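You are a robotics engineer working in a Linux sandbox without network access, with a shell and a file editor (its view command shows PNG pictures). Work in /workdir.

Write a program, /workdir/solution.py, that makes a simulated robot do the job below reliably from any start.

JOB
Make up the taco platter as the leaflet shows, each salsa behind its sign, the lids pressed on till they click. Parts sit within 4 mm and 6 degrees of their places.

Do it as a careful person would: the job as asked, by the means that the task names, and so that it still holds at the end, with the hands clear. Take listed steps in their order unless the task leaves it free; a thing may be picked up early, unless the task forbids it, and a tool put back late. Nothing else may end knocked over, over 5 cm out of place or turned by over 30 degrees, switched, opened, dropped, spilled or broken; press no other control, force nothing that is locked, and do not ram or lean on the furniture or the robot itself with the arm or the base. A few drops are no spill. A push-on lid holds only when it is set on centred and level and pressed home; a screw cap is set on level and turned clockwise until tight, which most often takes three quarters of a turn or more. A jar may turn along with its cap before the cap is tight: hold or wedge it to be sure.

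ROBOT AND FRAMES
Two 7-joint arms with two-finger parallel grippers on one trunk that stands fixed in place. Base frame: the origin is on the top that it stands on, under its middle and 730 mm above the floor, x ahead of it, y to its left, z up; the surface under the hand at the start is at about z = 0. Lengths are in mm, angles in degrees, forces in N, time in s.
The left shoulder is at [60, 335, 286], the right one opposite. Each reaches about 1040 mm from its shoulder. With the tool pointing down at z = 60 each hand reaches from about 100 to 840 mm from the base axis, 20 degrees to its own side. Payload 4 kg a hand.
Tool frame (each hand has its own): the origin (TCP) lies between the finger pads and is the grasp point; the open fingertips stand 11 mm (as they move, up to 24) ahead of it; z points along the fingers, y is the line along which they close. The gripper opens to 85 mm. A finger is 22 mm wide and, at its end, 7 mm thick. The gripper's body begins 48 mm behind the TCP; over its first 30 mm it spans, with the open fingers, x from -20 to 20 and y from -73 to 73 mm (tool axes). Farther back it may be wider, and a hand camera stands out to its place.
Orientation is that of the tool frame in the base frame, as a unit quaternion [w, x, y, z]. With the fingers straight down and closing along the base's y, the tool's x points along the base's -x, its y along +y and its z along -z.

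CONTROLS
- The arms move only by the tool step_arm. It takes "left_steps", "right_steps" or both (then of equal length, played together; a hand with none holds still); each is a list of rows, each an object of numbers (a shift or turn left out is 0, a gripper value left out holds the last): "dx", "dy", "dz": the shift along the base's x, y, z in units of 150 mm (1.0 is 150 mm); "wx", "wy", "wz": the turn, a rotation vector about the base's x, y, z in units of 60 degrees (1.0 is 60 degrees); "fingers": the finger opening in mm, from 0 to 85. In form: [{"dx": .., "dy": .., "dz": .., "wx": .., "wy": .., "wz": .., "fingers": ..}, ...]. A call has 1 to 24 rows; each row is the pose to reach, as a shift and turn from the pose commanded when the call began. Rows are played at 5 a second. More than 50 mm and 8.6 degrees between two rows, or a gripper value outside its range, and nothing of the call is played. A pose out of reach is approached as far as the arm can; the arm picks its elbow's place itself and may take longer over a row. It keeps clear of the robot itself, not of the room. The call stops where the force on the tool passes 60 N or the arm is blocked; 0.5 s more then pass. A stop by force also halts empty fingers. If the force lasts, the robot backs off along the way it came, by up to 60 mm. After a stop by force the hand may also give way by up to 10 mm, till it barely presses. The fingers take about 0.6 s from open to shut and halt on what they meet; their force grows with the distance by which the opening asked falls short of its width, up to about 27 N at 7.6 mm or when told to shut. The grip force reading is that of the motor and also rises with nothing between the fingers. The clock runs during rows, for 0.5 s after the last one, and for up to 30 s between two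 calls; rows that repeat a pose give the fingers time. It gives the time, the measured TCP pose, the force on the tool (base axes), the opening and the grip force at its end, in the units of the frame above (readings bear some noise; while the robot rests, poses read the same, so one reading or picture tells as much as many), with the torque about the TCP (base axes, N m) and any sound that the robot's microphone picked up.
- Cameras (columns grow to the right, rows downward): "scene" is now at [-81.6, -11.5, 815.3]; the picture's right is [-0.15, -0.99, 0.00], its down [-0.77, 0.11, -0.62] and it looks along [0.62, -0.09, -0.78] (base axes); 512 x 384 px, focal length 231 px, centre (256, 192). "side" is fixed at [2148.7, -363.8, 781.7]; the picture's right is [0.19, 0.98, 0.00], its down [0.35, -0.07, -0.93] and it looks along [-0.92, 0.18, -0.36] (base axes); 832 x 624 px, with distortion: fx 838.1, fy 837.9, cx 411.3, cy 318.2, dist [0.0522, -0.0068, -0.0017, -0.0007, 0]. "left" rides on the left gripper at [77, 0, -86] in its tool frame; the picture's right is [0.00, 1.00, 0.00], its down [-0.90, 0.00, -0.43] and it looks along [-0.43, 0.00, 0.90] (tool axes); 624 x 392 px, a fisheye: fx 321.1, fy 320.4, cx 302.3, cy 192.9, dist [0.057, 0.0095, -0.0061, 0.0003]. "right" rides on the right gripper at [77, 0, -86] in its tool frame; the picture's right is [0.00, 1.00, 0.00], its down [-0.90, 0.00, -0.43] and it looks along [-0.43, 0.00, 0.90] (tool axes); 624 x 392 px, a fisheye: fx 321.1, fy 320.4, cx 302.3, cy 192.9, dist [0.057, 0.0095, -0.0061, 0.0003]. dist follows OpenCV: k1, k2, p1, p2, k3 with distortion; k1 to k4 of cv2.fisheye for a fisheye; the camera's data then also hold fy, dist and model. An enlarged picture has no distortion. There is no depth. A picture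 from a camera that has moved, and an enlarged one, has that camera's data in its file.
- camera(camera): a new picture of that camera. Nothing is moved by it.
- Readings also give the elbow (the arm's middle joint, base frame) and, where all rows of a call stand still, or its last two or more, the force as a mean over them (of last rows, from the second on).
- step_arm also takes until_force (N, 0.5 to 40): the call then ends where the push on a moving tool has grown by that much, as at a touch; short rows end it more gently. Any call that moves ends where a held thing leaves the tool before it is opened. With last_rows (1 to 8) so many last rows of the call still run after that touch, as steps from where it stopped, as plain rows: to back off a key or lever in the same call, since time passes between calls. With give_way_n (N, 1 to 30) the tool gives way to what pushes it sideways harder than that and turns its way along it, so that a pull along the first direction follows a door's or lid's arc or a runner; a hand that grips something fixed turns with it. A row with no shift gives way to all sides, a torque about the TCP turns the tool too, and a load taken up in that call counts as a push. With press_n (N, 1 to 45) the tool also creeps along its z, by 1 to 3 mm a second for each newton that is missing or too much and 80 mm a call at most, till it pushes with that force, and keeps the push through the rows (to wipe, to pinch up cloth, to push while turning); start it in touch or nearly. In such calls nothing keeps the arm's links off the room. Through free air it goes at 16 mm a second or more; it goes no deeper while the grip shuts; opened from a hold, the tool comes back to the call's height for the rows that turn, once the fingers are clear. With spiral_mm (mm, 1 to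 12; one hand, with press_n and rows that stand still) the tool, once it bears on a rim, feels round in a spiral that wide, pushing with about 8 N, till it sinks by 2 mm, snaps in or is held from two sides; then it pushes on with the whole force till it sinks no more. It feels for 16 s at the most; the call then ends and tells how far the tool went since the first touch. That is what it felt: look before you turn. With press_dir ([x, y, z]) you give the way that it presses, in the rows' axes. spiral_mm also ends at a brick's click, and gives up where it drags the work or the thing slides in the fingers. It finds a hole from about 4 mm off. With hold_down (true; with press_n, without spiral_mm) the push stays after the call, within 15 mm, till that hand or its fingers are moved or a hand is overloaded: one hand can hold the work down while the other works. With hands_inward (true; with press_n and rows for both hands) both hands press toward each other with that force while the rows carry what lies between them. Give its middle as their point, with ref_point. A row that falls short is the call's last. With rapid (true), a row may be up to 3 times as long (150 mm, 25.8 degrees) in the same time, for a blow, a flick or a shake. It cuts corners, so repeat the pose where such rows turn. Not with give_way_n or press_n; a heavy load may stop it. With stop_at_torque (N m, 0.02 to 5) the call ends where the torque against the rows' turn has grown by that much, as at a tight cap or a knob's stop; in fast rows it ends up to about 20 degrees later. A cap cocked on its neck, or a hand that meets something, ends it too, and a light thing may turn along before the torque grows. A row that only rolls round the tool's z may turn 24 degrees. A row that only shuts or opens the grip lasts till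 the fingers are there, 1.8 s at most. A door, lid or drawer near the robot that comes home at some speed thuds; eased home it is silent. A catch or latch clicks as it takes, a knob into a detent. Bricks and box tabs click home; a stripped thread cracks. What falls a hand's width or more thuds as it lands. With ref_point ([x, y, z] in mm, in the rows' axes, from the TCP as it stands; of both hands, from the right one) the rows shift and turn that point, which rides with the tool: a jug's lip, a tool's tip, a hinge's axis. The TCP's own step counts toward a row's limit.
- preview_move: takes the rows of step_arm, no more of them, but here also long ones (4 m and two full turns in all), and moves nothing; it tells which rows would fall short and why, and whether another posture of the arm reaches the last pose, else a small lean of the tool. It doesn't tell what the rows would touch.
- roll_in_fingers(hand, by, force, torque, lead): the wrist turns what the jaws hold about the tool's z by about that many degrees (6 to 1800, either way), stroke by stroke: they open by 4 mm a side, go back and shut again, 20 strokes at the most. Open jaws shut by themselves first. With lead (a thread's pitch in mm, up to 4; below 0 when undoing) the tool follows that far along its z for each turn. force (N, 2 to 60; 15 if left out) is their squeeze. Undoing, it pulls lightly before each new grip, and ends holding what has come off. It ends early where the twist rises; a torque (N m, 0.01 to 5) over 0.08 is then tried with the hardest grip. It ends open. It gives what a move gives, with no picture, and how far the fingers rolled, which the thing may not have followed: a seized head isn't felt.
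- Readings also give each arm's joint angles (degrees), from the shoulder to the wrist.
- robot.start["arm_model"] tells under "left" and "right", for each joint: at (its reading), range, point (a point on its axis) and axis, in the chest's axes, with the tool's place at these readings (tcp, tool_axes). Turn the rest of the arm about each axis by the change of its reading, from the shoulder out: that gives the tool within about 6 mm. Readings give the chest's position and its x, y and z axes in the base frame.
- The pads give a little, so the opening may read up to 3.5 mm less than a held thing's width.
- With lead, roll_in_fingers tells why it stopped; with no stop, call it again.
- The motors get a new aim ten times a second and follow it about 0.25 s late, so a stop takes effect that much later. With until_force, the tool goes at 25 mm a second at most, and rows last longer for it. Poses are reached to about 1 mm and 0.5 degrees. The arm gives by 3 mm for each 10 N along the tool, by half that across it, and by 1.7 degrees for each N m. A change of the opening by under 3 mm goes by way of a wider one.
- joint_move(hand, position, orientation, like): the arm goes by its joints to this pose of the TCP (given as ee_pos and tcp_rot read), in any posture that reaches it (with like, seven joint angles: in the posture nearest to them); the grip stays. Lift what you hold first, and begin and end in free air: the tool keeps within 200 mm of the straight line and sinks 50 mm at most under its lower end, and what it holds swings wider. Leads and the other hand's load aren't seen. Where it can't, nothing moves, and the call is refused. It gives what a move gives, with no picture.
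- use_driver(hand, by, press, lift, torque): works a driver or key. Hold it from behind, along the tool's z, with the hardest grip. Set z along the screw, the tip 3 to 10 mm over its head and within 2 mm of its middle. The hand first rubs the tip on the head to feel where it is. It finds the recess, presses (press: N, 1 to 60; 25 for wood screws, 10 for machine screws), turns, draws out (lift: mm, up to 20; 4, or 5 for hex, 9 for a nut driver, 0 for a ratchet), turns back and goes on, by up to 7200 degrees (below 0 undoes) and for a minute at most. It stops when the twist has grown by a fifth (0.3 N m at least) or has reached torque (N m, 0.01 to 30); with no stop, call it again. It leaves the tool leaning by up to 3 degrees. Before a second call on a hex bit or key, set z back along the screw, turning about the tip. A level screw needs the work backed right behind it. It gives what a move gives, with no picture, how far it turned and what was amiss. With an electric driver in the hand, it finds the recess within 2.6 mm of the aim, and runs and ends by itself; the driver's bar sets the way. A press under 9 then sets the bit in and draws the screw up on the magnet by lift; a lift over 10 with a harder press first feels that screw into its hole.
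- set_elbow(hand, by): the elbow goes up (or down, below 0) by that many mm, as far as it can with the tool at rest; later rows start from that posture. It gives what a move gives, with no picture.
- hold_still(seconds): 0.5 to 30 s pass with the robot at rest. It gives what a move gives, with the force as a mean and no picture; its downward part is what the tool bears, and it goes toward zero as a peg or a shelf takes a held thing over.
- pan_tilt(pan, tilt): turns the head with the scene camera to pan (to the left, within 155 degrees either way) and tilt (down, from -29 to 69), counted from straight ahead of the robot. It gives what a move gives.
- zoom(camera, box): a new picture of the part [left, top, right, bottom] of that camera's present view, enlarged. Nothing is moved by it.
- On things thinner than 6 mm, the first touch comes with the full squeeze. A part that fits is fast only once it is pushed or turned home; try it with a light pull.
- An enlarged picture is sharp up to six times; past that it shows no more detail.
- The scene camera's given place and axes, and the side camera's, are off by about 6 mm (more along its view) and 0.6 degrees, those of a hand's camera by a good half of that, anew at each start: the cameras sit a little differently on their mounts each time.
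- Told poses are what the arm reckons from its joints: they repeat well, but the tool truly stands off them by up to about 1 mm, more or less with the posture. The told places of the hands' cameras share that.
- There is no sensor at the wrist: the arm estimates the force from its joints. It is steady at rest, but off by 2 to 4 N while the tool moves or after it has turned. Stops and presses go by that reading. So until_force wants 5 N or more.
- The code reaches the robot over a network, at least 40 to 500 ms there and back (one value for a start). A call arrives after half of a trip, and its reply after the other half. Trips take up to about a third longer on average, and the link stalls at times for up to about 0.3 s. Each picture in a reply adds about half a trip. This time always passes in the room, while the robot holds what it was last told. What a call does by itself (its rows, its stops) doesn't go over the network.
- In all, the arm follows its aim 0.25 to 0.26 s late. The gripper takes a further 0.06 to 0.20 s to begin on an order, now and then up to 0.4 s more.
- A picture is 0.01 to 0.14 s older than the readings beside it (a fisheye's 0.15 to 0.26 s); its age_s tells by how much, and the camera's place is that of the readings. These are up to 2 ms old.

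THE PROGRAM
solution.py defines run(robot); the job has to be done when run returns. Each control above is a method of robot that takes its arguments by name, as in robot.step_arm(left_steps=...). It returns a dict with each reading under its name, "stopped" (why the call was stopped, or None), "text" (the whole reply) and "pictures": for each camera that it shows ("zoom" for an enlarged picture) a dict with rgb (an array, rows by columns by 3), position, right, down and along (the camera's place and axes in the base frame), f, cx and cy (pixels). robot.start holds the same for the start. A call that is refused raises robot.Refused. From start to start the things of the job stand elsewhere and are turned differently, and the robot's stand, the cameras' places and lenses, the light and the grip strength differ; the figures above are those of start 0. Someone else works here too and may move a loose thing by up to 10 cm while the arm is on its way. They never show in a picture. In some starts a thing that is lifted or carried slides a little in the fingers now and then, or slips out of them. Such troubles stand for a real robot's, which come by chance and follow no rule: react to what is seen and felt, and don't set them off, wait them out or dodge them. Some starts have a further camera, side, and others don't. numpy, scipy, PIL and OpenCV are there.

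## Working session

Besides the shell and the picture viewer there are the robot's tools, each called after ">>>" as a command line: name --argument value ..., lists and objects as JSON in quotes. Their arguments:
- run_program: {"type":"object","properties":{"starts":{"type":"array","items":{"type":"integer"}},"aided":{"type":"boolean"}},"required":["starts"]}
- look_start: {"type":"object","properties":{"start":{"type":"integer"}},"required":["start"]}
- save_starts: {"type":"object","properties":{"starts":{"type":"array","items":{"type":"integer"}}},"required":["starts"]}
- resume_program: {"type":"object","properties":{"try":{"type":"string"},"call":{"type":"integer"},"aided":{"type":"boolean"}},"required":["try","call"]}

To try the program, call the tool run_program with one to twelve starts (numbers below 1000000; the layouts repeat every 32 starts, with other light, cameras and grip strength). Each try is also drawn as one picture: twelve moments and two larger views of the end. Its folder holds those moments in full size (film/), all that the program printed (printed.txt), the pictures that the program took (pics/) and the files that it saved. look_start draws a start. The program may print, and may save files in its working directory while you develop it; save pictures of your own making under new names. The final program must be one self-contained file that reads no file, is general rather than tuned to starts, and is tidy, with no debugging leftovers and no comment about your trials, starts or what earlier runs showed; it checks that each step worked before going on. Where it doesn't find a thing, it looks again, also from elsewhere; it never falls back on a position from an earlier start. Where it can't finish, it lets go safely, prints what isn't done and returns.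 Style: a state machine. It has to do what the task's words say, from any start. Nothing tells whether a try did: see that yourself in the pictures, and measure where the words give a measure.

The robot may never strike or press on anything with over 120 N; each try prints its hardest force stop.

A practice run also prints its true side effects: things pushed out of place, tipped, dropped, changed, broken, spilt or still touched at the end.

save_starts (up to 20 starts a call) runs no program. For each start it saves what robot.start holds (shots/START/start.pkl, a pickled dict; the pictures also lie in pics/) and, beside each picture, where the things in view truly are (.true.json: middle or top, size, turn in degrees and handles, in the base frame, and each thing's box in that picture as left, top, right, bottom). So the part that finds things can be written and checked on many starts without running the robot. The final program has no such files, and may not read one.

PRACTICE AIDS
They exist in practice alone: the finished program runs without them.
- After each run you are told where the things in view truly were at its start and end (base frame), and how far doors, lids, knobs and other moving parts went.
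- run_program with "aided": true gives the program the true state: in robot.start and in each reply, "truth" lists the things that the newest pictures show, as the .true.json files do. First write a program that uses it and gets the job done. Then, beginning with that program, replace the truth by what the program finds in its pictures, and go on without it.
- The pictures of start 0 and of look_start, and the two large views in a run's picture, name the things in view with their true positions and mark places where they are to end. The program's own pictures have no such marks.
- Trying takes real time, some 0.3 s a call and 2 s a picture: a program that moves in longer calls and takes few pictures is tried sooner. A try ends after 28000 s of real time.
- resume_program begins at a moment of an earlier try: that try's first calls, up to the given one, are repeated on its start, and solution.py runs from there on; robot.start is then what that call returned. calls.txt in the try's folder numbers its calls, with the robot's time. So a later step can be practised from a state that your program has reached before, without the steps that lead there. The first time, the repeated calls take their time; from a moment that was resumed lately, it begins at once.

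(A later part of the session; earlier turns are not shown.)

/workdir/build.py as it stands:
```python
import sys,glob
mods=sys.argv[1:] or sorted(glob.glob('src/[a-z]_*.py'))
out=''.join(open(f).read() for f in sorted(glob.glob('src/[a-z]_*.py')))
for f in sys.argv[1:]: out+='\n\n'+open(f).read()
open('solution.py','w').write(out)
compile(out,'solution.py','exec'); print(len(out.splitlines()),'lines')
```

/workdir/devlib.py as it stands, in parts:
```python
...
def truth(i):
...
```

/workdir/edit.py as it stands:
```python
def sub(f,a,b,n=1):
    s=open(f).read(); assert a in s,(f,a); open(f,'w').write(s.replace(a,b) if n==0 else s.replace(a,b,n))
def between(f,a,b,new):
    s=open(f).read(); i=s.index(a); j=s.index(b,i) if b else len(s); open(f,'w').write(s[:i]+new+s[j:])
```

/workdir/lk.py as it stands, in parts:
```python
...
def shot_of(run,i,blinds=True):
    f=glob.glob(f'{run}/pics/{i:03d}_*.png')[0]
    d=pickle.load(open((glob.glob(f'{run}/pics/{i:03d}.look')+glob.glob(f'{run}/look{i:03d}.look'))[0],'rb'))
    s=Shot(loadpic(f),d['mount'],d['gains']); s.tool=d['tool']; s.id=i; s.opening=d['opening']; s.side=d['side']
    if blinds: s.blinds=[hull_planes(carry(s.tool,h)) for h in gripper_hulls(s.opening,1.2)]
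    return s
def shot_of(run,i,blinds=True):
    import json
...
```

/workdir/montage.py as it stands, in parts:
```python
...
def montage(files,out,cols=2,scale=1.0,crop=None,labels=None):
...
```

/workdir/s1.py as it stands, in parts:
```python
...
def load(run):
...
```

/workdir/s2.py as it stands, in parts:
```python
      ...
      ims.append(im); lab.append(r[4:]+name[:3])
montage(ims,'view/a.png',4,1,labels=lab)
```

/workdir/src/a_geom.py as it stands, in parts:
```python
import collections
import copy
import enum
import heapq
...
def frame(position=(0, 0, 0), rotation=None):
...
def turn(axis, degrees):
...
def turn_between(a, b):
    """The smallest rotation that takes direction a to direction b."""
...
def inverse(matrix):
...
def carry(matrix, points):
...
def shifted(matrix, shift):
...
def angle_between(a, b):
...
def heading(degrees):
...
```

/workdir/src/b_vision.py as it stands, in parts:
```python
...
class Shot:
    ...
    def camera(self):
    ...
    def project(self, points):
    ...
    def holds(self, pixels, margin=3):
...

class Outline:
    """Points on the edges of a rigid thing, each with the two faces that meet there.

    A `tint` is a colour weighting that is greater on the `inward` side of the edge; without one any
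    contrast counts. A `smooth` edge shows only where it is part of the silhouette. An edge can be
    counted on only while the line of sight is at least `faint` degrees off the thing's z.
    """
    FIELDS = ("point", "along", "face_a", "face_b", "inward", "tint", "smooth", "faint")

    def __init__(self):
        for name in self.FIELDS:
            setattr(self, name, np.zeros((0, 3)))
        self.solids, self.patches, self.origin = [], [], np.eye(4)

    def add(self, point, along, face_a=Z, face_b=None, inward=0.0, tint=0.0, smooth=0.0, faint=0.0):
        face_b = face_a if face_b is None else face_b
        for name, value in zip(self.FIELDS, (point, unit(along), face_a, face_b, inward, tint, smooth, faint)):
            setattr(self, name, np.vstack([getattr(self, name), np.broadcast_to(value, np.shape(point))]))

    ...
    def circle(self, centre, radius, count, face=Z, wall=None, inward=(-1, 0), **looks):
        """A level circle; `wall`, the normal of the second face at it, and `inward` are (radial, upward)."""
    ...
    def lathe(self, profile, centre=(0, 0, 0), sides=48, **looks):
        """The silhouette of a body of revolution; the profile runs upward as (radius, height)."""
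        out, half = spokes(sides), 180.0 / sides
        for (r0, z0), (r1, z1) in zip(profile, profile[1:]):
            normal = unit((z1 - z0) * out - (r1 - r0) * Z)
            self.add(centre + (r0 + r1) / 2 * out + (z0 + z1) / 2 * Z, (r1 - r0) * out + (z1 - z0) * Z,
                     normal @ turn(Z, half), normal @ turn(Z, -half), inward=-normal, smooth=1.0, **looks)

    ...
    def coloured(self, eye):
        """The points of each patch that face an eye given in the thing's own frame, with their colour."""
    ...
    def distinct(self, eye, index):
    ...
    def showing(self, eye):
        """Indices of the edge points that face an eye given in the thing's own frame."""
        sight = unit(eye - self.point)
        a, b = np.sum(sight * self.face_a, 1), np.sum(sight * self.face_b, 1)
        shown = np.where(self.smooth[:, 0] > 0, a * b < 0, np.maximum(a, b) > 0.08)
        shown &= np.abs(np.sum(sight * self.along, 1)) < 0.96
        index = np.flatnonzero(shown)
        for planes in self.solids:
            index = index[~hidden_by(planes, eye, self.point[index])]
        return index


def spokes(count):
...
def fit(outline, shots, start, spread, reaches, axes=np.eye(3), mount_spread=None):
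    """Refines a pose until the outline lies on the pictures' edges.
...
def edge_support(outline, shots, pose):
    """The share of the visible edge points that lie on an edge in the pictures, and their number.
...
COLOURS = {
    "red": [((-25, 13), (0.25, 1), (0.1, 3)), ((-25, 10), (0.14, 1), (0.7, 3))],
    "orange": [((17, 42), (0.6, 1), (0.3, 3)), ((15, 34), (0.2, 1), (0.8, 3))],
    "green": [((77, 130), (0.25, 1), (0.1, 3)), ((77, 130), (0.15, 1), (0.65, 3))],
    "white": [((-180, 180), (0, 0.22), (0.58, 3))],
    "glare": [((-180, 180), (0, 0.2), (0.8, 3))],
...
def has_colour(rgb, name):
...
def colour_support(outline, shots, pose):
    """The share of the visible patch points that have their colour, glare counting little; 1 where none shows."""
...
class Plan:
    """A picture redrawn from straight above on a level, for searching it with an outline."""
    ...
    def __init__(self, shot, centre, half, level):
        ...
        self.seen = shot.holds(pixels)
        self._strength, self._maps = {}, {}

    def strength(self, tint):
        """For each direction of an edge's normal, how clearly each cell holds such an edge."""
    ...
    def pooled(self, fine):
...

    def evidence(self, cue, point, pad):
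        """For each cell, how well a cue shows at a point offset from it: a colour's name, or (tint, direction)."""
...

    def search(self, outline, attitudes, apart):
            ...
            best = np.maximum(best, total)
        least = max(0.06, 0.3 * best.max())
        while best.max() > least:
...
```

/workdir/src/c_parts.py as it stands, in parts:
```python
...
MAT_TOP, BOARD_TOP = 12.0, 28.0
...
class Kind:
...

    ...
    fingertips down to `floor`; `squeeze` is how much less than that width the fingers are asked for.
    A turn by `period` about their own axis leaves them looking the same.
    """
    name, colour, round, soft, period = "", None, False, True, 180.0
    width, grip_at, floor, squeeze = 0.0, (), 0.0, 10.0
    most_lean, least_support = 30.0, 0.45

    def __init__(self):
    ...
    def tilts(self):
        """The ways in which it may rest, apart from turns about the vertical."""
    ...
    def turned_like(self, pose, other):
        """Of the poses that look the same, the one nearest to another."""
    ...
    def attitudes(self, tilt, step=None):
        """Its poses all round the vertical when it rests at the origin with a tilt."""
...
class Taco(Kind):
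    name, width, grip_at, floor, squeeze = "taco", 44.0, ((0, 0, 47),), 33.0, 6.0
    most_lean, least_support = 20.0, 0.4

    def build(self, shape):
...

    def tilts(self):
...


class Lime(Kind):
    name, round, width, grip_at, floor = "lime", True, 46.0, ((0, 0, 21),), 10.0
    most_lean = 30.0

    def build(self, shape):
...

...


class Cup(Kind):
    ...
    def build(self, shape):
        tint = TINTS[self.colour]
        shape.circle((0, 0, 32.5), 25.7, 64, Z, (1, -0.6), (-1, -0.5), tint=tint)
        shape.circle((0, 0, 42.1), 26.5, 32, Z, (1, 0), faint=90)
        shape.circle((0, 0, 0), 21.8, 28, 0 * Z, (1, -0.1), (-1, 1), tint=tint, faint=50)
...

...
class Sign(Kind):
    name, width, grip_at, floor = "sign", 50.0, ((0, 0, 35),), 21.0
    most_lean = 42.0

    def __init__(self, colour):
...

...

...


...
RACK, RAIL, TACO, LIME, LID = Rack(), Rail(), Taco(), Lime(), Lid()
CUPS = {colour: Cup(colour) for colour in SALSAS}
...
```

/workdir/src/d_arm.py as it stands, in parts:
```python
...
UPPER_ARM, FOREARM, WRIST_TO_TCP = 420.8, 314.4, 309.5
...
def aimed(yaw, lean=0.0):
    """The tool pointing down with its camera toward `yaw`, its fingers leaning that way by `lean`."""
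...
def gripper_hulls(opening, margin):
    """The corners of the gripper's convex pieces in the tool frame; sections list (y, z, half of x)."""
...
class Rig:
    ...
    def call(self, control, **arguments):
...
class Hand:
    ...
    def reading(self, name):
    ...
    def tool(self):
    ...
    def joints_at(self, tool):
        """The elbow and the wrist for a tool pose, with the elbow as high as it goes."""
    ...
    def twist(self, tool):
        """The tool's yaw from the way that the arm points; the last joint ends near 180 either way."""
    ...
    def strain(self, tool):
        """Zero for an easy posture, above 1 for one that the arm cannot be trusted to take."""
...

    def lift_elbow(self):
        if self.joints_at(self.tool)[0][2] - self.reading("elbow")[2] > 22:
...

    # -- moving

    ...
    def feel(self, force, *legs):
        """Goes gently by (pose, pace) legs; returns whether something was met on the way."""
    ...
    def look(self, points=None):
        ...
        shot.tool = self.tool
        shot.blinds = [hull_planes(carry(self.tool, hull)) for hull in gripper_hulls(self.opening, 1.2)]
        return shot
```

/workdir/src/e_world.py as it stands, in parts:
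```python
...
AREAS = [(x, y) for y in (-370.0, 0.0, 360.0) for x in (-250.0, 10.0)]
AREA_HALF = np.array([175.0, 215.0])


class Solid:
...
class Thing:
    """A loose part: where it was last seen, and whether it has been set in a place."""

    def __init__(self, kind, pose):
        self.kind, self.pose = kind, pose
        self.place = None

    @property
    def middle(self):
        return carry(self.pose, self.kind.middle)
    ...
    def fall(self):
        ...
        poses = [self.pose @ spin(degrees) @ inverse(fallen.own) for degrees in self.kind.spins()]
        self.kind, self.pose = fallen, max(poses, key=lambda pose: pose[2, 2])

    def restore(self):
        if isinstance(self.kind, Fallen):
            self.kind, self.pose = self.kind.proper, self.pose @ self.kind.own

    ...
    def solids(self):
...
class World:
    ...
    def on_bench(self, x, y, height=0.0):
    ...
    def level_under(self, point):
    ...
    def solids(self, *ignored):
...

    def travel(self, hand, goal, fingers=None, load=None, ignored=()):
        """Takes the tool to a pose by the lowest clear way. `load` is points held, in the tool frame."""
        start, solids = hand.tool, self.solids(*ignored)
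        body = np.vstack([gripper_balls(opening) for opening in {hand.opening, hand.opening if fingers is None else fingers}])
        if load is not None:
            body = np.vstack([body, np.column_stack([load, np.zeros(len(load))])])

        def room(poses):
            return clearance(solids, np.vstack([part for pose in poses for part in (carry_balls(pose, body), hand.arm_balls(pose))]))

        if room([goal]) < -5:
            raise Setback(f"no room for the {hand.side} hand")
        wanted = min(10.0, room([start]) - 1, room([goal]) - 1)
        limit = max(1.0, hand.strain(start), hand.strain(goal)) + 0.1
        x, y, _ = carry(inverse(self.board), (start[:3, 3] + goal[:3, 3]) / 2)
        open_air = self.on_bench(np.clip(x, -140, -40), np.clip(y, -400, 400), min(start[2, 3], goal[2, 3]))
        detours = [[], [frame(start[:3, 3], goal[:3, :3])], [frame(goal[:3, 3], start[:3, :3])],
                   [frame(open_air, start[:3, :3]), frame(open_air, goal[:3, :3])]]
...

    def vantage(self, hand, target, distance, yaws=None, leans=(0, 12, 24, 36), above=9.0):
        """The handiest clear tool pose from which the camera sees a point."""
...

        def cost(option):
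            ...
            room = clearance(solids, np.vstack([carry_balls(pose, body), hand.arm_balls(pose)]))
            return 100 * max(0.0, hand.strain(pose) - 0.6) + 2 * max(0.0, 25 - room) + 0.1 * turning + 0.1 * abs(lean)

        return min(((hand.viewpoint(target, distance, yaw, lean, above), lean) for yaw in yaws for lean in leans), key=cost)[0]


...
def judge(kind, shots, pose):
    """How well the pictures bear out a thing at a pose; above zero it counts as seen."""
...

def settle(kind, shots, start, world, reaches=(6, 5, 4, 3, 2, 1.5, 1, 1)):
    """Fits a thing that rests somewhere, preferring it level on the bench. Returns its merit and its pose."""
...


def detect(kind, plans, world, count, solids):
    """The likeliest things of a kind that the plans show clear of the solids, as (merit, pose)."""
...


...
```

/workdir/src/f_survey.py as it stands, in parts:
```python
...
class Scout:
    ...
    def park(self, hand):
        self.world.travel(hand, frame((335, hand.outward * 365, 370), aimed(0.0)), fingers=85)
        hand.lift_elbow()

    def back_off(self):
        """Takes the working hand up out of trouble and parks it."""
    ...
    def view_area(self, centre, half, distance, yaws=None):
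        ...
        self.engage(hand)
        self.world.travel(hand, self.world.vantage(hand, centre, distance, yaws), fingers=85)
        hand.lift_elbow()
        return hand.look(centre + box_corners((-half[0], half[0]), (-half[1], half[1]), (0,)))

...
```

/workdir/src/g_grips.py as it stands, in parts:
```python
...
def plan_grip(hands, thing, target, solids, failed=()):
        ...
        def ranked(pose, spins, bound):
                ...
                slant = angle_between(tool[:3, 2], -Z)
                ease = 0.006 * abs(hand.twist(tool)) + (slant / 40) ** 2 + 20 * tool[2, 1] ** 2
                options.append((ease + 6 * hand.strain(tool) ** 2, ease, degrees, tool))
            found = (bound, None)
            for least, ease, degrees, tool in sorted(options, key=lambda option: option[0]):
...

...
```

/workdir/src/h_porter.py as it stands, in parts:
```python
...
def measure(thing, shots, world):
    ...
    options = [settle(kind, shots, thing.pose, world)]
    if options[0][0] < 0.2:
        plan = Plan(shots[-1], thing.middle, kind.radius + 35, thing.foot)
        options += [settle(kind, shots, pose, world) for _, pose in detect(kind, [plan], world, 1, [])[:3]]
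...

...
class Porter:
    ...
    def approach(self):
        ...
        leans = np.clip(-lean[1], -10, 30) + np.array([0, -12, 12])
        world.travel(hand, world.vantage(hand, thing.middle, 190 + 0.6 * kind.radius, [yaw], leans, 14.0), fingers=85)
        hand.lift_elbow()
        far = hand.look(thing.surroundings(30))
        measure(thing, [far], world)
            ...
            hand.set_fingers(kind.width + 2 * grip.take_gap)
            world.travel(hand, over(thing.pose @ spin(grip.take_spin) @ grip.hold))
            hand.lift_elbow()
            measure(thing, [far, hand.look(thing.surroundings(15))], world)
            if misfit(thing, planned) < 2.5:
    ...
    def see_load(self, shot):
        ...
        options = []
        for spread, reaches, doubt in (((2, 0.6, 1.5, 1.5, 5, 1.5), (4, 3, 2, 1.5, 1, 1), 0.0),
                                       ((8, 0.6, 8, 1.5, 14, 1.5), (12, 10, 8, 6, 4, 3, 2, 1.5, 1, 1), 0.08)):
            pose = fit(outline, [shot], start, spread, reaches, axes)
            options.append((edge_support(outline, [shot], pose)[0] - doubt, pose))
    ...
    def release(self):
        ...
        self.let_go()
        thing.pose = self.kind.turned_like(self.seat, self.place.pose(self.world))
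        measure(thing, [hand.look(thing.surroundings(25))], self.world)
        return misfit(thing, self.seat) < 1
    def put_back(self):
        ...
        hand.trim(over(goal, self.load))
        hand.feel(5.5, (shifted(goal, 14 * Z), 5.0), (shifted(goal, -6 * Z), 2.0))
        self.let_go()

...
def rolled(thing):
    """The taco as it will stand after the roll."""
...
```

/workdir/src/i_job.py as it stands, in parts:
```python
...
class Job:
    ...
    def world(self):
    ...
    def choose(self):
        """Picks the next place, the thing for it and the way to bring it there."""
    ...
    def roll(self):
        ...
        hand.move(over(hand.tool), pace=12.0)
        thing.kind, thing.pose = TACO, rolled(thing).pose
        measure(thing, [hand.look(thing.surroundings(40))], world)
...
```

```bash
cd /workdir; cat > t_jm.py <<'E'
def run(robot):
    np.set_printoptions(suppress=True,precision=0,linewidth=200)
    def show(r):
        print(round(r['t'],1),np.array(r['right_ee_pos']),np.array(r['right_joint angles']),np.array(r['right_elbow']),r['stopped'],r['right_width'])
    r=robot.start; show(r)
    r=robot.step_arm(right_steps=[dict(dz=k*0.25) for k in range(1,5)]+[dict(dz=1.0)]); show(r)
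    j=r['right_joint angles']
    for d,like in (((0,0,0),[7,-1,0,116,0,65,106]),((0,0,0),[60,2,60,116,0,65,106]),((0,0,0),[7,-1,0,116,0,65,150]),((60,0,0),[7,8,0,110,0,65,106]),((100,50,30),[12,15,0,100,0,65,106]),((100,50,30),None),((0,0,0),[7,-1,0,116,0,65,106])):
        try:
            q=robot.joint_move(hand='right',position=[float(v) for v in np.array(r['right_ee_pos'])+d],orientation=r['right_tcp_rot'],**({'like':like} if like else {})); print(d,like); show(q); print(q['text'][:100])
        except robot.Refused as e: print(d,like,e)
E
python build.py t_jm.py
```

```text
2047 lines
```

>>> resume_program --try "018_start37" --call 49

```text
start 37: the program ran to its end; ended at 112 s after 8 calls; force stops 0; side effects: tp rack is still touched; picture: runs/020_start37/film.png
truly, at the start (base frame, mm): serving board middle [573.0, -16.0, 28.0], turned 90.0 degrees; steel taco rack middle [295.0, -305.0, 25.0], turned -170.0 degrees; black salsa rail middle [388.0, -17.0, 19.0], turned 90.0 degrees; beef taco middle [615.0, -416.0, 38.0], turned 90.0 degrees; beef taco middle [614.0, -336.0, 38.0], turned 90.0 degrees; beef taco middle [614.0, -256.0, 38.0], turned 90.0 degrees; lime half middle [505.0, -506.0, 12.0], turned -63.0 degrees; lime half middle [589.0, -496.0, 12.0], turned -56.0 degrees; red salsa cup middle [562.0, 219.0, 33.0], turned 90.0 degrees; red salsa sign middle [556.0, 399.0, 34.0], turned 90.0 degrees; green salsa cup middle [647.0, 219.0, 33.0], turned 90.0 degrees; green salsa sign middle [406.0, 398.0, 34.0], turned 90.0 degrees; orange salsa cup middle [567.0, 327.0, 33.0], turned 170.0 degrees; orange salsa sign middle [631.0, 399.0, 34.0], turned 90.0 degrees; white salsa cup middle [454.0, 476.0,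 21.0], turned -113.0 degrees; white salsa sign middle [481.0, 398.0, 34.0], turned 90.0 degrees
truly, at the end (base frame, mm): serving board middle [573.0, -16.0, 28.0], turned 90.0 degrees; steel taco rack middle [295.0, -306.0, 272.0], turned -170.0 degrees; black salsa rail middle [388.0, -17.0, 19.0], turned 90.0 degrees; beef taco middle [615.0, -416.0, 38.0], turned 90.0 degrees; beef taco middle [614.0, -336.0, 38.0], turned 90.0 degrees; beef taco middle [614.0, -256.0, 38.0], turned 90.0 degrees; lime half middle [505.0, -506.0, 12.0], turned -63.0 degrees; lime half middle [589.0, -496.0, 12.0], turned -56.0 degrees; red salsa cup middle [562.0, 219.0, 33.0], turned 90.0 degrees; red salsa sign middle [556.0, 399.0, 34.0], turned 90.0 degrees; green salsa cup middle [647.0, 219.0, 33.0], turned 90.0 degrees; green salsa sign middle [406.0, 398.0, 34.0], turned 90.0 degrees; orange salsa cup middle [567.0, 327.0, 33.0], turned 170.0 degrees; orange salsa sign middle [631.0, 399.0, 34.0], turned 90.0 degrees; white salsa cup middle [454.0, 476.0, 21.0], turned -113.0 degrees; white salsa sign middle [481.0, 398.0, 34.0], turned 90.0 degrees
98.2 [ 327. -304.  142.] [130. -15. 145. 134. -15.  38. 129.] [ 139. -398.  694.] None 34.8
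100.0 [ 327. -305.  292.] [125.   5. 148. 116. -20.  75. 130.] [  52. -289.  705.] None 34.8
(0, 0, 0) [7, -1, 0, 116, 0, 65, 106] it found no way there; nothing moved
(0, 0, 0) [60, 2, 60, 116, 0, 65, 106] it found no way there; nothing moved
(0, 0, 0) [7, -1, 0, 116, 0, 65, 150] it found no way there; nothing moved
(60, 0, 0) [7, 8, 0, 110, 0, 65, 106]
108.0 [ 386. -305.  292.] [ -8.   5.   5. 107. -19.  72. 121.] [  96. -340.  705.] None 34.8
t: 108.0
left_ee_pos: [335.2, 364.9, 370.2]
left_tcp_rot: [-0.001, 1.0, 0.001, 0.003]
left_wrist_for
(100, 50, 30) [12, 15, 0, 100, 0, 65, 106]
109.5 [ 427. -254.  321.] [ -2.   8.   2.  98. -19.  75. 110.] [ 120. -338.  702.] None 34.8
t: 109.5
left_ee_pos: [335.1, 365.0, 370.2]
left_tcp_rot: [-0.001, 1.0, 0.001, 0.003]
left_wrist_for
(100, 50, 30) None
110.4 [ 427. -255.  322.] [ -6.   8.  -3.  98. -18.  75. 109.] [ 119. -342.  702.] None 34.8
t: 110.4
left_ee_pos: [335.2, 364.9, 370.2]
left_tcp_rot: [-0.001, 1.0, 0.001, 0.003]
left_wrist_for
(0, 0, 0) [7, -1, 0, 116, 0, 65, 106]
112.3 [ 327. -305.  292.] [  2.  -3.  17. 116. -18.  72. 121.] [  38. -337.  706.] None 34.8
t: 112.3
left_ee_pos: [335.2, 364.8, 370.2]
left_tcp_rot: [-0.001, 1.0, 0.0, 0.002]
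left_wrist_force
```

```bash
cd /workdir; python - <<'E'
from edit import *
f='src/b_vision.py'
between(f,'    def evidence(self, cue, point, pad):','        least = max(0.06','''    def evidence(self, cue, point, pad, maps):
        """For each cell, how well a cue shows at a point offset from it: a colour's name, or (tint, direction)."""
        rise = 8 * round(point[2] / 8)
        if cue in COLOURS and cue not in maps:
            maps[cue] = self.pooled(has_colour(self.rgb, cue) & self.seen)
        if (cue, rise) not in maps:
            flat = maps[cue] if cue in COLOURS else self.strength(cue[0])[cue[1]]
            scale = (self.eye[2] - self.level) / (self.eye[2] - self.level - rise)
            nadir = ((self.eye[:2] - self.low) / self.CELL)[::-1]
            warp = np.column_stack([scale * np.eye(2), nadir * (1 - scale) - pad * scale])
            maps[cue, rise] = cv2.warpAffine(flat, warp, tuple(self.cells[::-1] + 2 * pad),
                                             flags=cv2.INTER_LINEAR | cv2.WARP_INVERSE_MAP)
        i, j = np.round(point[:2] / self.CELL).astype(int) + pad
        return maps[cue, rise][i:i + self.cells[0], j:j + self.cells[1]]

    def scores(self, outline, attitudes):
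        """For each cell, the best score of an outline there and the attitude that has it."""
        pad = int(np.linalg.norm(outline.point, axis=1).max() / self.CELL) + 12
        best, choice, maps = np.full(self.cells, -1.0, np.float32), np.zeros(self.cells, int), {}
        for number, attitude in enumerate(attitudes):
            eye = carry(inverse(attitude), 2000 * Z)
            index = outline.showing(eye)
            index = index[outline.distinct(eye, index)]
            index = index[np.linspace(0, len(index) - 1, min(len(index), 110)).astype(int)]
            normals = np.cross(Z, outline.along[index] @ attitude[:3, :3].T)
            normals[np.sum(normals * (outline.inward[index] @ attitude[:3, :3].T), 1) < 0] *= -1
            bins = np.round(np.arctan2(normals[:, 1], normals[:, 0]) * self.BINS / (2 * np.pi)).astype(int) % self.BINS
            edges = list(zip(zip(map(tuple, outline.tint[index]), bins), carry(attitude, outline.point[index])))
            colours = [(colour, point) for points, colour in outline.coloured(eye) for point in carry(attitude, points)]
            total = sum(self.evidence(cue, point, pad, maps) for cue, point in edges) / len(edges)
            if colours:
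                total *= 0.2 + 0.8 * sum(self.evidence(cue, point, pad, maps) for cue, point in colours) / len(colours)
            choice[total > best] = number
            best = np.maximum(best, total)
        return best, choice

    def search(self, outline, attitudes, apart):
        """Yields (score, shot, pose) for the likeliest places of an outline in attitudes that rest on z = 0."""
        best, choice = self.scores(outline, attitudes)
''')
sub(f,"self._strength, self._maps = {}, {}","self._strength = {}")
E
cat s1.py; ls runs | tr '\n' ' '
```

```text
# offline survey test on early runs
from geofit import *
from devlib import truth
import time
np.set_printoptions(suppress=True,precision=2,linewidth=200)
def load(run):
    st=pickle.load(open(run+'/state.pkl','rb')); L=pickle.load(open(run+'/looks.pkl','rb'))
    pics=sorted([f for f in glob.glob(f'{run}/pics/*.png') if not f.split('/')[-1].startswith('000')])
    S=[]
    for f,l in list(zip(pics,L))[-6:]:
        s=Shot(loadpic(f),st['mount'][l['side']],st['gains'][l['side']]); s.tool=l['tool']; s.file=f
        s.blinds=[hull_planes(carry(s.tool,h)) for h in gripper_hulls(l['opening'],1.2)]; S.append(s)
    w=World(st['board']); w.leaflet=st['leaflet']; return w,S
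def report(w,S,T):
    t0=time.time(); line=[]; plans=[Plan(s,w.on_bench(x,y,MAT_TOP),AREA_HALF+60,6) for s,(x,y) in zip(S,AREAS)]
    for k,n in KIT:
        found=detect(k,plans,w,n,w.solids())
        tr=[];fa=[];left=n
        for m,p in sorted(found,key=lambda f:-f[0]):
            th=Thing(k,p); mid=th.middle; t=min(T,key=lambda t:np.linalg.norm(mid-t['centre'])); d=mid-t['centre']
            ok=np.linalg.norm(d)<16 and (k.colour or '') in t['name'] and k.name in t['name'] or k is LID
            if not w.vacant(th,w.solids()): continue
            if left: w.things.append(th); left-=1; tr.append('%s%.2f'%('' if ok else 'WRONG',m)+('' if k is LID or np.linalg.norm(d)<4 else str(d.round(0))))
            else: fa.append('%.2f@%d,%d'%(m,mid[0],mid[1]))
        line.append('%s%s %s%s%s'%((k.colour or '')[:1],k.name,' '.join(tr),' MISS'*left,' (%s)'%' '.join(fa[:2]) if fa else ''))
    print('  ',' | '.join(line),'time',round(time.time()-t0))
if __name__=='__main__':
    for r in ('007_start12','007_start20','007_start3','007_start30'):
        print(r); w,S=load('runs/'+r); report(w,S,truth(int(r.split('start')[1])))
003_start1 004_start1 005_start29 006_start29 007_start12 007_start20 007_start3 007_start30 008_start2 009_start2 010_start2 011_start2 012_start2 013_start2 014_start2 015_start2 016_start2 017_start2 018_start33 018_start36 018_start37 018_start38 019_start37 020_start37 
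```

```bash
cd /workdir; python - <<'E'
from edit import *
f='src/c_parts.py'
sub(f,"""        shape.circle((0, 0, 32.5), 25.7, 64, Z, (1, -0.6), (-1, -0.5), tint=tint)
""","""        shape.circle((0, 0, 32.5), 25.7, 64, 0 * Z, (-1, 0.3), (-1, -0.5), tint=tint)
        shape.circle((0, 0, 32.5), 25.7, 64, 0 * Z, (1, -0.3))
""")
sub(f,"""    A turn by `period` about their own axis leaves them looking the same.
""","""    A turn by `period` about their own axis leaves them looking the same. `sway` is how far they
    stray in a seat: three shifts and three turns along their own axes.
""")
sub(f,"""    most_lean, least_support = 30.0, 0.45
""","""    most_lean, least_support, sway = 30.0, 0.45, (3, 3, 0.5, 0.3, 0.3, 3)
""")
sub(f,"most_lean, least_support = 20.0, 0.4\n","most_lean, least_support, sway = 20.0, 0.4, (3, 2, 0.7, 3, 1, 3)\n")
sub(f,"    most_lean = 30.0\n","    sway = (2, 2, 0.7, 5, 5, 3)\n")
sub(f,"    most_lean = 42.0\n","    most_lean, sway = 42.0, (0.4, 1.5, 0.3, 0.3, 8, 0.8)\n")

f='src/d_arm.py'
sub(f,"for hull in gripper_hulls(self.opening, 1.2)]","for hull in gripper_hulls(self.opening + 3.4, 1.2)]")
between(f,"    def lift_elbow(self):","    # -- moving",'''    def slope(self, tool):
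        """How far the upper arm leans forward; near zero, the shoulder's two upright joints wind against each other."""
        upper = self.joints_at(tool)[0] - self.shoulder
        return float(np.degrees(np.arctan2(upper @ heading(self.bearing(tool)), upper[2])))

    @property
    def wound(self):
        joints = self.reading("joint angles")
        return abs(joints[2]) > 62 or abs(joints[4]) > 100

    def lift_elbow(self):
        if np.linalg.norm(self.joints_at(self.tool)[0] - self.reading("elbow")) > 65:
            self.rig.call("set_elbow", hand=self.side, by=150)
            self.aim = self.tool

    def raised(self, bearing, reach):
        """The tool as it is turned now, high over the bench with the wrist at a bearing and a reach from the shoulder."""
        rotation = turn(Z, bearing - self.bearing(self.tool)) @ self.tool[:3, :3]
        position = self.shoulder + reach * heading(bearing) + WRIST_TO_TCP * rotation[:, 2]
        return frame((*position[:2], 370.0), rotation)

    def unwind(self, goal):
        """Goes by the joints to a pose, into the plain posture there."""
        like = [-self.outward * self.bearing(goal), self.slope(goal), 0, 95, 0, 70, -self.outward * self.twist(goal)]
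        x, y, z, w = Rotation.from_matrix(goal[:3, :3]).as_quat()
        self.rig.call("joint_move", hand=self.side, position=[float(v) for v in goal[:3, 3]],
                      orientation=[float(v) for v in (w, x, y, z)], like=[float(v) for v in like])
        self.aim = self.tool

''')

f='src/e_world.py'
sub(f,'''    def travel(self, hand, goal, fingers=None, load=None, ignored=()):
        """Takes the tool to a pose by the lowest clear way. `load` is points held, in the tool frame."""
''','''    def travel(self, hand, goal, fingers=None, load=None, ignored=()):
        """Takes the tool to a pose, with the elbow up and the joints unwound for a long way."""
        hand.lift_elbow()
        if hand.wound and np.linalg.norm(goal[:2, 3] - hand.tool[:2, 3]) > 130:
            bearing = -hand.outward * np.clip(-hand.outward * hand.bearing(hand.tool), 10, 40)
            self.glide(hand, hand.raised(bearing, 345), fingers, load, ignored)
            hand.lift_elbow()
            for inward, reach in ((15, 420), (25, 460), (5, 440), (35, 400)):
                with contextlib.suppress(Setback):
                    if hand.wound:
                        hand.unwind(hand.raised(-hand.outward * inward, reach))
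        self.glide(hand, goal, fingers, load, ignored)
        hand.lift_elbow()

    def glide(self, hand, goal, fingers, load, ignored):
        """Takes the tool to a pose by the lowest clear way. `load` is points held, in the tool frame."""
''')
sub(f,"leans=(0, 12, 24, 36), above=9.0)","leans=(-12, 0, 12, 24, 36), above=9.0)")
sub(f,"""            return 100 * max(0.0, hand.strain(pose) - 0.6) + 2 * max(0.0, 25 - room) + 0.1 * turning + 0.1 * abs(lean)
""","""            return (100 * max(0.0, hand.strain(pose) - 0.6) + 2 * max(0.0, 25 - room) + 0.1 * turning + 0.1 * abs(lean)
                    + 0.3 * max(0.0, 14 - hand.slope(pose)))
""")
sub(f,'''    """A loose part: where it was last seen, and whether it has been set in a place."""''','''    """A loose part: where it was last seen, where it was last set down, and the place that it fills."""''')
sub(f,"        self.place = None\n\n    @property\n    def middle","        self.seat = self.place = None\n\n    @property\n    def middle")
sub(f,"""        self.kind, self.pose = fallen, max(poses, key=lambda pose: pose[2, 2])
""","""        self.kind, self.pose, self.seat = fallen, max(poses, key=lambda pose: pose[2, 2]), None
""")
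sub(f,"self.kind, self.pose = self.kind.proper, self.pose @ self.kind.own","self.kind, self.pose, self.seat = self.kind.proper, self.pose @ self.kind.own, None")
between(f,"def settle(","def detect(",'''def settle(kind, shots, start, world):
    """Fits a thing that rests somewhere, preferring it level on the bench. Returns its merit and its pose."""
    free = fit(kind.outline, shots, start, (8, 8, 6, 10, 10, 6), REACHES)
    tilt, nearest = angle_between(free[:3, 2], Z), min((0.0, MAT_TOP, BOARD_TOP), key=lambda z: abs(z - free[2, 3]))
    options = [(judge(kind, shots, free) - (0.14 if tilt < 7 and abs(free[2, 3] - nearest) < 4 else 0.04), free)]
    if tilt < 25:
        top = carry(free, kind.height * Z)
        sight, expected = top - shots[-1].camera[:3, 3], world.level_under(top)
        for level in {expected, nearest}:
            foot = top + sight * (level + kind.height - top[2]) / sight[2] - kind.height * Z
            if abs(level - free[2, 3]) < 18:
                pose = frame(foot, turn_between(free[:3, 2], Z) @ free[:3, :3])
                pose = fit(kind.outline, shots, pose, (8, 8, 0.5, 0.3, 0.3, 6), REACHES[2:])
                options.append((judge(kind, shots, pose) - 0.02 * (level != expected), pose))
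    return max(options, key=lambda option: option[0])


''')
sub(f,"AREA_HALF = np.array([175.0, 215.0])\n","AREA_HALF = np.array([175.0, 215.0])\nREACHES = (6, 5, 4, 3, 2, 1.5, 1, 1)\n")
sub('src/a_geom.py',"import collections\n","import collections\nimport contextlib\n")

f='src/f_survey.py'
sub(f,"""frame((335, hand.outward * 365, 370), aimed(0.0)), fingers=85)
        hand.lift_elbow()
""","""frame((470, hand.outward * 372, 335), aimed(0.0)), fingers=85)
""")
sub(f,"""20.0))
        hand.lift_elbow()
""","""20.0))
""")
sub(f,"""distance, yaws), fingers=85)
        hand.lift_elbow()
""","""distance, yaws), fingers=85)
""")

f='src/g_grips.py'
sub(f,"+ 20 * tool[2, 1] ** 2\n","+ 20 * tool[2, 1] ** 2\n                ease += 0.04 * max(0.0, 12 - hand.slope(shifted(tool, 90 * Z)))\n")

f='src/h_porter.py'
sub(f,"""14.0), fingers=85)
        hand.lift_elbow()
""","""14.0), fingers=85)
""")
sub(f,"""@ grip.hold))
            hand.lift_elbow()
""","""@ grip.hold))
""")
sub(f,"""    if options[0][0] < 0.2:
""","""    if thing.seat is not None:
        pose = fit(kind.outline, shots, thing.seat, kind.sway, (8,) + REACHES, thing.seat[:3, :3])
        options.append((judge(kind, shots, pose) + 0.1, pose))
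    if max(merit for merit, _ in options) < 0.2:
""")
between(f,"        for spread, reaches, doubt in (","            pose = fit(outline, [shot], start",'''        for spread, reaches, doubt in (((0.6, 0.5, 0.5, 0.4, 0.5, 0.5), (1.5, 1, 1), 0.0),
                                       ((2, 0.5, 3, 1.0, 5, 1.0), (4, 3, 2, 1.5, 1, 1), 0.04),
                                       ((8, 0.5, 8, 1.0, 14, 1.0), (12, 10, 8, 6, 4, 3, 2, 1.5, 1, 1), 0.1)):
''')
sub(f,"""        thing.pose = self.kind.turned_like(self.seat, self.place.pose(self.world))
""","""        thing.pose = thing.seat = self.kind.turned_like(self.seat, self.place.pose(self.world))
""")
sub(f,"""        hand.feel(5.5, (shifted(goal, 14 * Z), 5.0), (shifted(goal, -6 * Z), 2.0))
""","""        hand.feel(5.5, (shifted(goal, 14 * Z), 5.0), (shifted(goal, -6 * Z), 2.0))
""")
sub('src/i_job.py',"thing.kind, thing.pose = TACO, rolled(thing).pose","thing.kind, thing.pose, thing.seat = TACO, rolled(thing).pose, None")
sub('lk.py',"gripper_hulls(s.opening,1.2)]\n    return s\n","gripper_hulls(s.opening+3.4,1.2)]\n    return s\n",0)
E
python build.py; cat geofit.py | head -30; cat > mem.py <<'E'
import resource,sys,runpy
sys.argv=sys.argv[1:]; runpy.run_path(sys.argv[0],run_name='__main__'); print('peak MB',resource.getrusage(resource.RUSAGE_SELF).ru_maxrss/1024)
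E
python mem.py s1.py
```

```text
2082 lines
import glob,sys,pickle
from devlib import loadpic
for f in sorted(glob.glob('/workdir/src/[a-z]_*.py')): exec(compile(open(f).read(),f,'exec'))
def draw(shot,outline,pose,scale=1,color=(255,0,255),img=None):
    img=shot.rgb.astype(np.uint8)[:,:,::-1].copy() if img is None else img
    idx=outline.showing(carry(inverse(pose),shot.camera[:3,3]))
    W=carry(pose,outline.point[idx])
    for pl in shot.blinds: W=W[~hidden_by(pl,shot.camera[:3,3],W)]
    for u in shot.project(W):
        if np.all(np.abs(u)<3000): cv2.circle(img,tuple(int(v) for v in np.round(u*8)),10,color,-1,cv2.LINE_AA,3)
    return img
def geofit(build,par,free,shots,reaches,verbose=True,cutmin=0.25):
    """build(par)->(outline, posefn(shot), mountfn(shot)); free: name->sigma"""
    names=list(free); p0=dict(par); par=dict(par)
    for reach in reaches:
        o,posef,mountf=build(par); C=[]
        for s in shots:
            s.mount=mountf(s); C.append(find_edges(s,o,posef(s),reach))
        def res(b):
            o,posef,mountf=b; out=[]
            for s,(i,f,n,c) in zip(shots,C):
                out.append(np.sum((s.pixels(carry(inverse(s.told@mountf(s))@posef(s),o.point[i]))-f)*n,1))
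            return np.concatenate(out)
        con=np.concatenate([c[3] for c in C]); w0=con**2/(con**2+8**2)
        r0=res(build(par)); J=[]
        for k in names:
            q=dict(par); q[k]+=0.02; J.append((res(build(q))-r0)/0.02)
        J=np.array(J).T; d=np.zeros(len(names)); S=np.array([free[k] for k in names]); off=np.array([par[k]-p0[k] for k in names])
        for it in range(8):
            r=r0+J@d; cut=max(cutmin,reach*0.35); w=w0/(1+(r/cut)**2)**2/0.5**2
007_start12
   rack 0.19 | rail 0.26 | taco 0.54[2. 3. 7.] 0.22 0.09 | lime 0.50 0.43[0. 1. 4.] | lid 0.44 0.44 0.44 0.44 | rcup 0.56 | gcup 0.35 | ocup 0.00[-9. -2. 10.] | wcup 0.59 (0.08@753,505 0.04@752,-174) | rsign 0.40 | gsign 0.51 | osign 0.52 | wsign 0.54 time 19
007_start20
   rack 0.47 (0.21@441,-185) | rail 0.23 | taco 0.29 0.16 0.15 | lime 0.50 0.45 | lid 0.45 0.45 0.45 0.45 | rcup 0.42 | gcup 0.56 | ocup 0.55 | wcup WRONG0.17[ -16. -109.    4.] (0.16@425,-251 0.09@454,-329) | rsign 0.51 | gsign 0.52 | osign 0.53 | wsign 0.54 time 22
007_start3
   rack 0.26 | rail 0.28 | taco 0.38 0.32 0.29 | lime 0.54 0.52 | lid 0.45 0.45 0.44 0.44 | rcup 0.44 | gcup 0.54[ 0. -3. -5.] | ocup 0.48 | wcup 0.57 (0.02@590,-2) | rsign 0.52 | gsign 0.52 | osign 0.53 | wsign 0.54 (0.20@725,-510) time 19
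007_start30
   rack 0.48 (0.10@479,-381) | rail 0.28 | taco 0.46 0.38 0.25 | lime 0.52 0.52 | lid 0.45 0.45 0.45 0.45 | rcup 0.44 | gcup 0.57 | ocup 0.08[-2. -4.  9.] | wcup 0.60 (0.22@496,-558 0.12@495,-513) | rsign 0.52 | gsign 0.50 | osign 0.48 | wsign 0.40 (0.32@494,-339 0.12@402,-75) time 18
peak MB 339.08984375
```

```bash
cd /workdir; python - <<'E'
from edit import *
f='src/c_parts.py'
sub(f,"""        shape.circle((0, 0, 32.5), 25.7, 64, 0 * Z, (1, -0.3))
""","""        shape.circle((0, 0, 32.5), 25.7, 64, 0 * Z, (1, -1.3), (-1, -0.5), tint=tint)
        out = spokes(64)
        shape.add(25.7 * out + 32.5 * Z, np.cross(Z, out), out - 0.4 * Z, out - 1.4 * Z, smooth=1.0)
""")
E
cat > s3.py <<'E'
from s1 import *
import geofit
for r in ('007_start12','007_start20','007_start30'):
    w,S=load('runs/'+r); T=truth(int(r.split('start')[1])); plans=[Plan(s,w.on_bench(x,y,MAT_TOP),AREA_HALF+60,6) for s,(x,y) in zip(S,AREAS)]
    for c in ('orange','white'):
        k=CUPS[c]; t=[t for t in T if c in t['name'] and 'cup' in t['name']][0]
        print(r,c,t['centre'],t['tilt'],[(round(m,2),(Thing(k,p).middle-t['centre']).round(),round(Thing(k,p).tilt)) for m,p in detect(k,plans,w,1,w.solids())[:4]])
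E
python s3.py
```

```text
007_start12 orange [332.0, 482.0, 24.0] 83 [(0.14, array([ 1., -2.,  6.]), 83)]
007_start12 white [618.0, 533.0, 21.0] 0 [(0.59, array([-1.,  0.,  0.]), 0), (0.07, array([136., -27.,   7.]), 86), (0.03, array([ 135., -664.,    8.]), 85), (0.02, array([ 135., -685.,    8.]), 85)]
007_start20 orange [351.0, 415.0, 21.0] 0 [(0.55, array([ 1., -1., -0.]), 0)]
007_start20 white [735.0, 556.0, 27.0] 19 [(0.16, array([-310., -808.,    5.]), 80), (0.16, array([-309., -916.,    6.]), 80), (0.16, array([-310., -871.,    1.]), 89), (0.12, array([-282., -808.,    6.]), 80)]
007_start30 orange [381.0, 327.0, 24.0] 83 [(0.08, array([ 3., -2.,  6.]), 85)]
007_start30 white [740.0, 198.0, 33.0] 0 [(0.6, array([-0.,  0., -0.]), 0), (0.22, array([-244., -757.,   -4.]), 84), (0.12, array([-244., -711.,   -4.]), 85), (0.1, array([-272., -711.,   -3.]), 85)]
```

```bash
cd /workdir; cat > s3.py <<'E'
from s1 import *
from montage import montage
ims=[]
for r,c in (('007_start12','orange'),('007_start30','orange'),('007_start20','white')):
    w,S=load('runs/'+r); T=truth(int(r.split('start')[1])); k=CUPS[c]; t=[t for t in T if c in t['name'] and 'cup' in t['name']][0]; ctr=np.array(t['centre'])
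    print({a:b for a,b in t.items() if a!='box'})
    for s,(x,y) in zip(S,AREAS):
        u=s.project(ctr)
        if not s.holds(u,10): continue
        best=max((settle(k,[s],shifted(a,ctr*[1,1,0]+(0,0,6)),w) for tl in k.tilts() for a in k.attitudes(tl,30)),key=lambda o:o[0])
        print(r,round(best[0],2),(Thing(k,best[1]).middle-ctr).round(),round(Thing(k,best[1]).tilt),edge_support(k.outline,[s],best[1]),colour_support(k.outline,[s],best[1]))
        M=np.float32([[4,0,180-4*u[0]],[0,4,180-4*u[1]]]); img=cv2.warpAffine(np.clip(s.rgb,0,255).astype(np.uint8)[:,:,::-1].copy(),M,(360,360),flags=cv2.INTER_CUBIC)
        i=k.outline.showing(carry(inverse(best[1]),s.camera[:3,3]))
        for p in (s.project(carry(best[1],k.outline.point[i]))-u)*4+180: cv2.circle(img,tuple(int(v) for v in p),1,(255,0,255),-1)
        ims.append(img)
montage(ims,'view/a.png',4,1.0)
E
python s3.py
```

```text
{'name': 'orange salsa cup', 'centre': [332.0, 482.0, 24.0], 'size': [54.0, 54.0, 42.0], 'yaw': -89.0, 'tilt': 83, 'foot_top_z': [-8.0, 57.0]}
007_start12 0.13 [ 1. -2.  5.] 83 (0.5748957783471815, 96) 1.0
007_start12 0.14 [3. 3. 6.] 80 (0.5770950067975329, 43) 0.9375
{'name': 'orange salsa cup', 'centre': [381.0, 327.0, 24.0], 'size': [54.0, 54.0, 42.0], 'yaw': 128.0, 'tilt': 83, 'foot_top_z': [-10.0, 58.0]}
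007_start30 0.09 [ 3. -2.  6.] 85 (0.5316609305672887, 88) 0.8333333333333334
007_start30 0.13 [ 4.  2. 10.] 75 (0.5708389079701299, 43) 0.8333333333333334
{'name': 'white salsa cup', 'centre': [735.0, 556.0, 27.0], 'size': [54.0, 54.0, 42.0], 'yaw': 115.0, 'tilt': 19, 'foot_top_z': [-5.0, 58.0]}
007_start20 -0.02 [ 1.  0. -0.] 12 (0.4223686945401793, 54) 1.0
```

View /workdir/view/a.png

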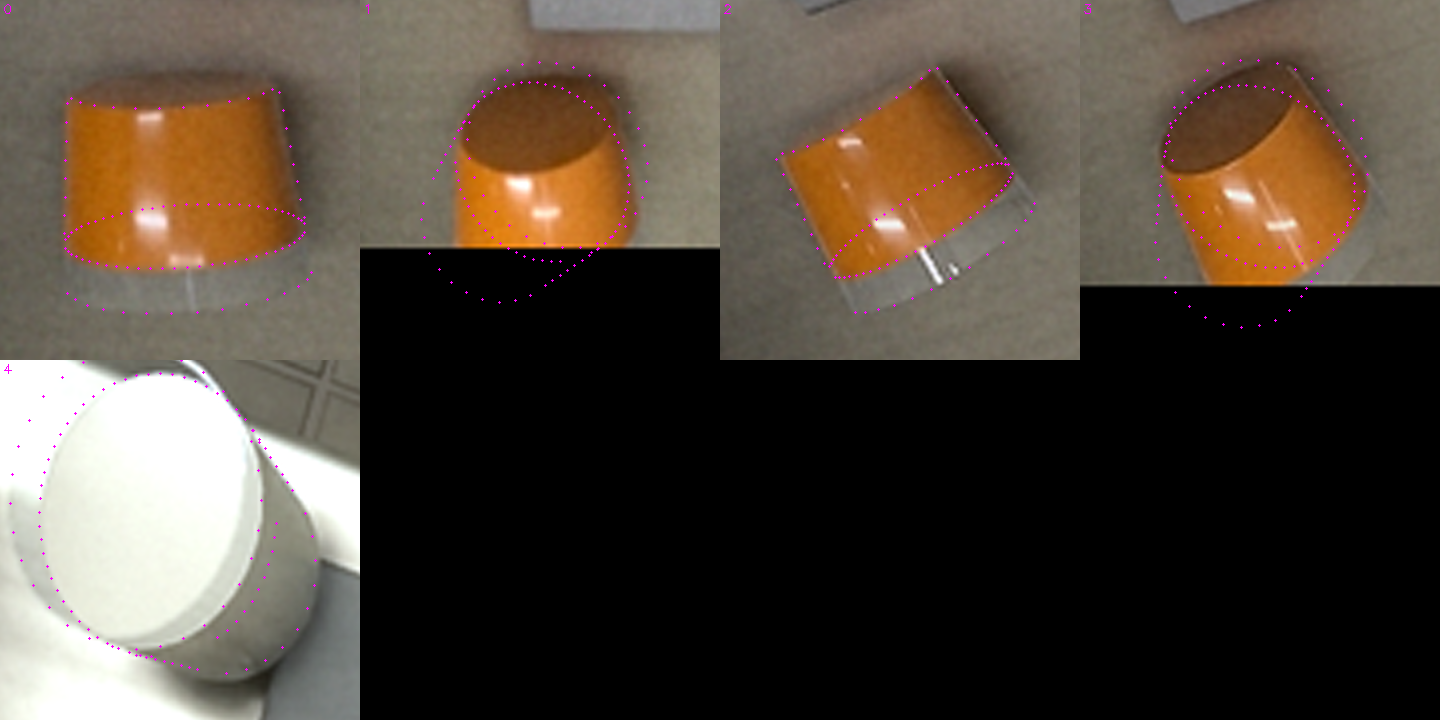

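```bash
cd /workdir; cat runs/018_start3[37]/dbg.txt | grep measure | sed -E 's/.*measure [0-9]+ ([a-z ]+) \[.*merit ([-0-9.]+).*/\1:\2/' | python -c "
import sys,collections
d=collections.defaultdict(list)
for l in sys.stdin: a,b=l.split(':'); d[a].append(float(b))
for k,v in d.items(): print(k,sorted(v)[:8],max(v))"
python - <<'E'
from edit import *
f='src/b_vision.py'
sub(f,"""    contrast counts. A `smooth` edge shows only where it is part of the silhouette. An edge can be
    counted on only while the line of sight is at least `faint` degrees off the thing's z.
""","""    contrast counts. An edge shows while EITHER face is toward the eye, or as its `rule` says: while
    BOTH are, or just ONE as on a silhouette. It can be counted on only while the line of sight is at
    least `faint` degrees off the thing's z.
""")
sub(f,'"tint", "smooth", "faint")','"tint", "rule", "faint")')
sub(f,"tint=0.0, smooth=0.0, faint=0.0)","tint=0.0, rule=EITHER, faint=0.0)")
sub(f,"inward, tint, smooth, faint)","inward, tint, rule, faint)")
sub(f,"smooth=1.0, **looks","rule=ONE, **looks")
sub(f,"shown = np.where(self.smooth[:, 0] > 0, a * b < 0, np.maximum(a, b) > 0.08)","shown = np.choose(self.rule[:, 0].astype(int), (np.maximum(a, b) > 0.08, np.minimum(a, b) > 0, a * b < 0))")
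sub(f,"class Outline:","EITHER, BOTH, ONE = range(3)\n\n\nclass Outline:")
f='src/c_parts.py'
between(f,"        shape.circle((0, 0, 32.5), 25.7, 64, 0 * Z, (-1, 0.3)","        shape.circle((0, 0, 42.1)",'''        out = spokes(64)
        shape.circle((0, 0, 32.5), 25.7, 64, Z, (-1, 0.4), (-1, -0.5), tint=tint, rule=BOTH)
        shape.add(25.7 * out + 32.5 * Z, np.cross(Z, out), out - 0.4 * Z, 1.4 * Z - out, rule=BOTH)
        shape.circle((0, 0, 32.5), 25.7, 64, 0 * Z, (1, -1.4), (-1, -0.5), tint=tint)
''')
E
grep -n smooth src/*.py; python s3.py
```

```text
{'name': 'orange salsa cup', 'centre': [332.0, 482.0, 24.0], 'size': [54.0, 54.0, 42.0], 'yaw': -89.0, 'tilt': 83, 'foot_top_z': [-8.0, 57.0]}
007_start12 0.21 [ 3. -3.  7.] 85 (0.6548612800289809, 65) 1.0
007_start12 0.15 [2. 3. 5.] 81 (0.5873029239616628, 46) 0.9375
{'name': 'orange salsa cup', 'centre': [381.0, 327.0, 24.0], 'size': [54.0, 54.0, 42.0], 'yaw': 128.0, 'tilt': 83, 'foot_top_z': [-10.0, 58.0]}
007_start30 0.32 [ 2. -3.  6.] 85 (0.7589022655218638, 54) 0.8333333333333334
007_start30 0.23 [ 3. -1.  6.] 81 (0.6742136890764656, 47) 0.8181818181818182
{'name': 'white salsa cup', 'centre': [735.0, 556.0, 27.0], 'size': [54.0, 54.0, 42.0], 'yaw': 115.0, 'tilt': 19, 'foot_top_z': [-5.0, 58.0]}
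007_start20 0.21 [ 2.  2. -3.] 18 (0.6533707793861654, 64) 1.0Traceback (most recent call last):
  File "<string>", line 4, in <module>
    for l in sys.stdin: a,b=l.split(':'); d[a].append(float(b))
                                                      ~~~~~^^^
ValueError: could not convert string to float: ' the arm was blocked (upper arm on something outside); the commanded pose is now the measured one None\n'
```

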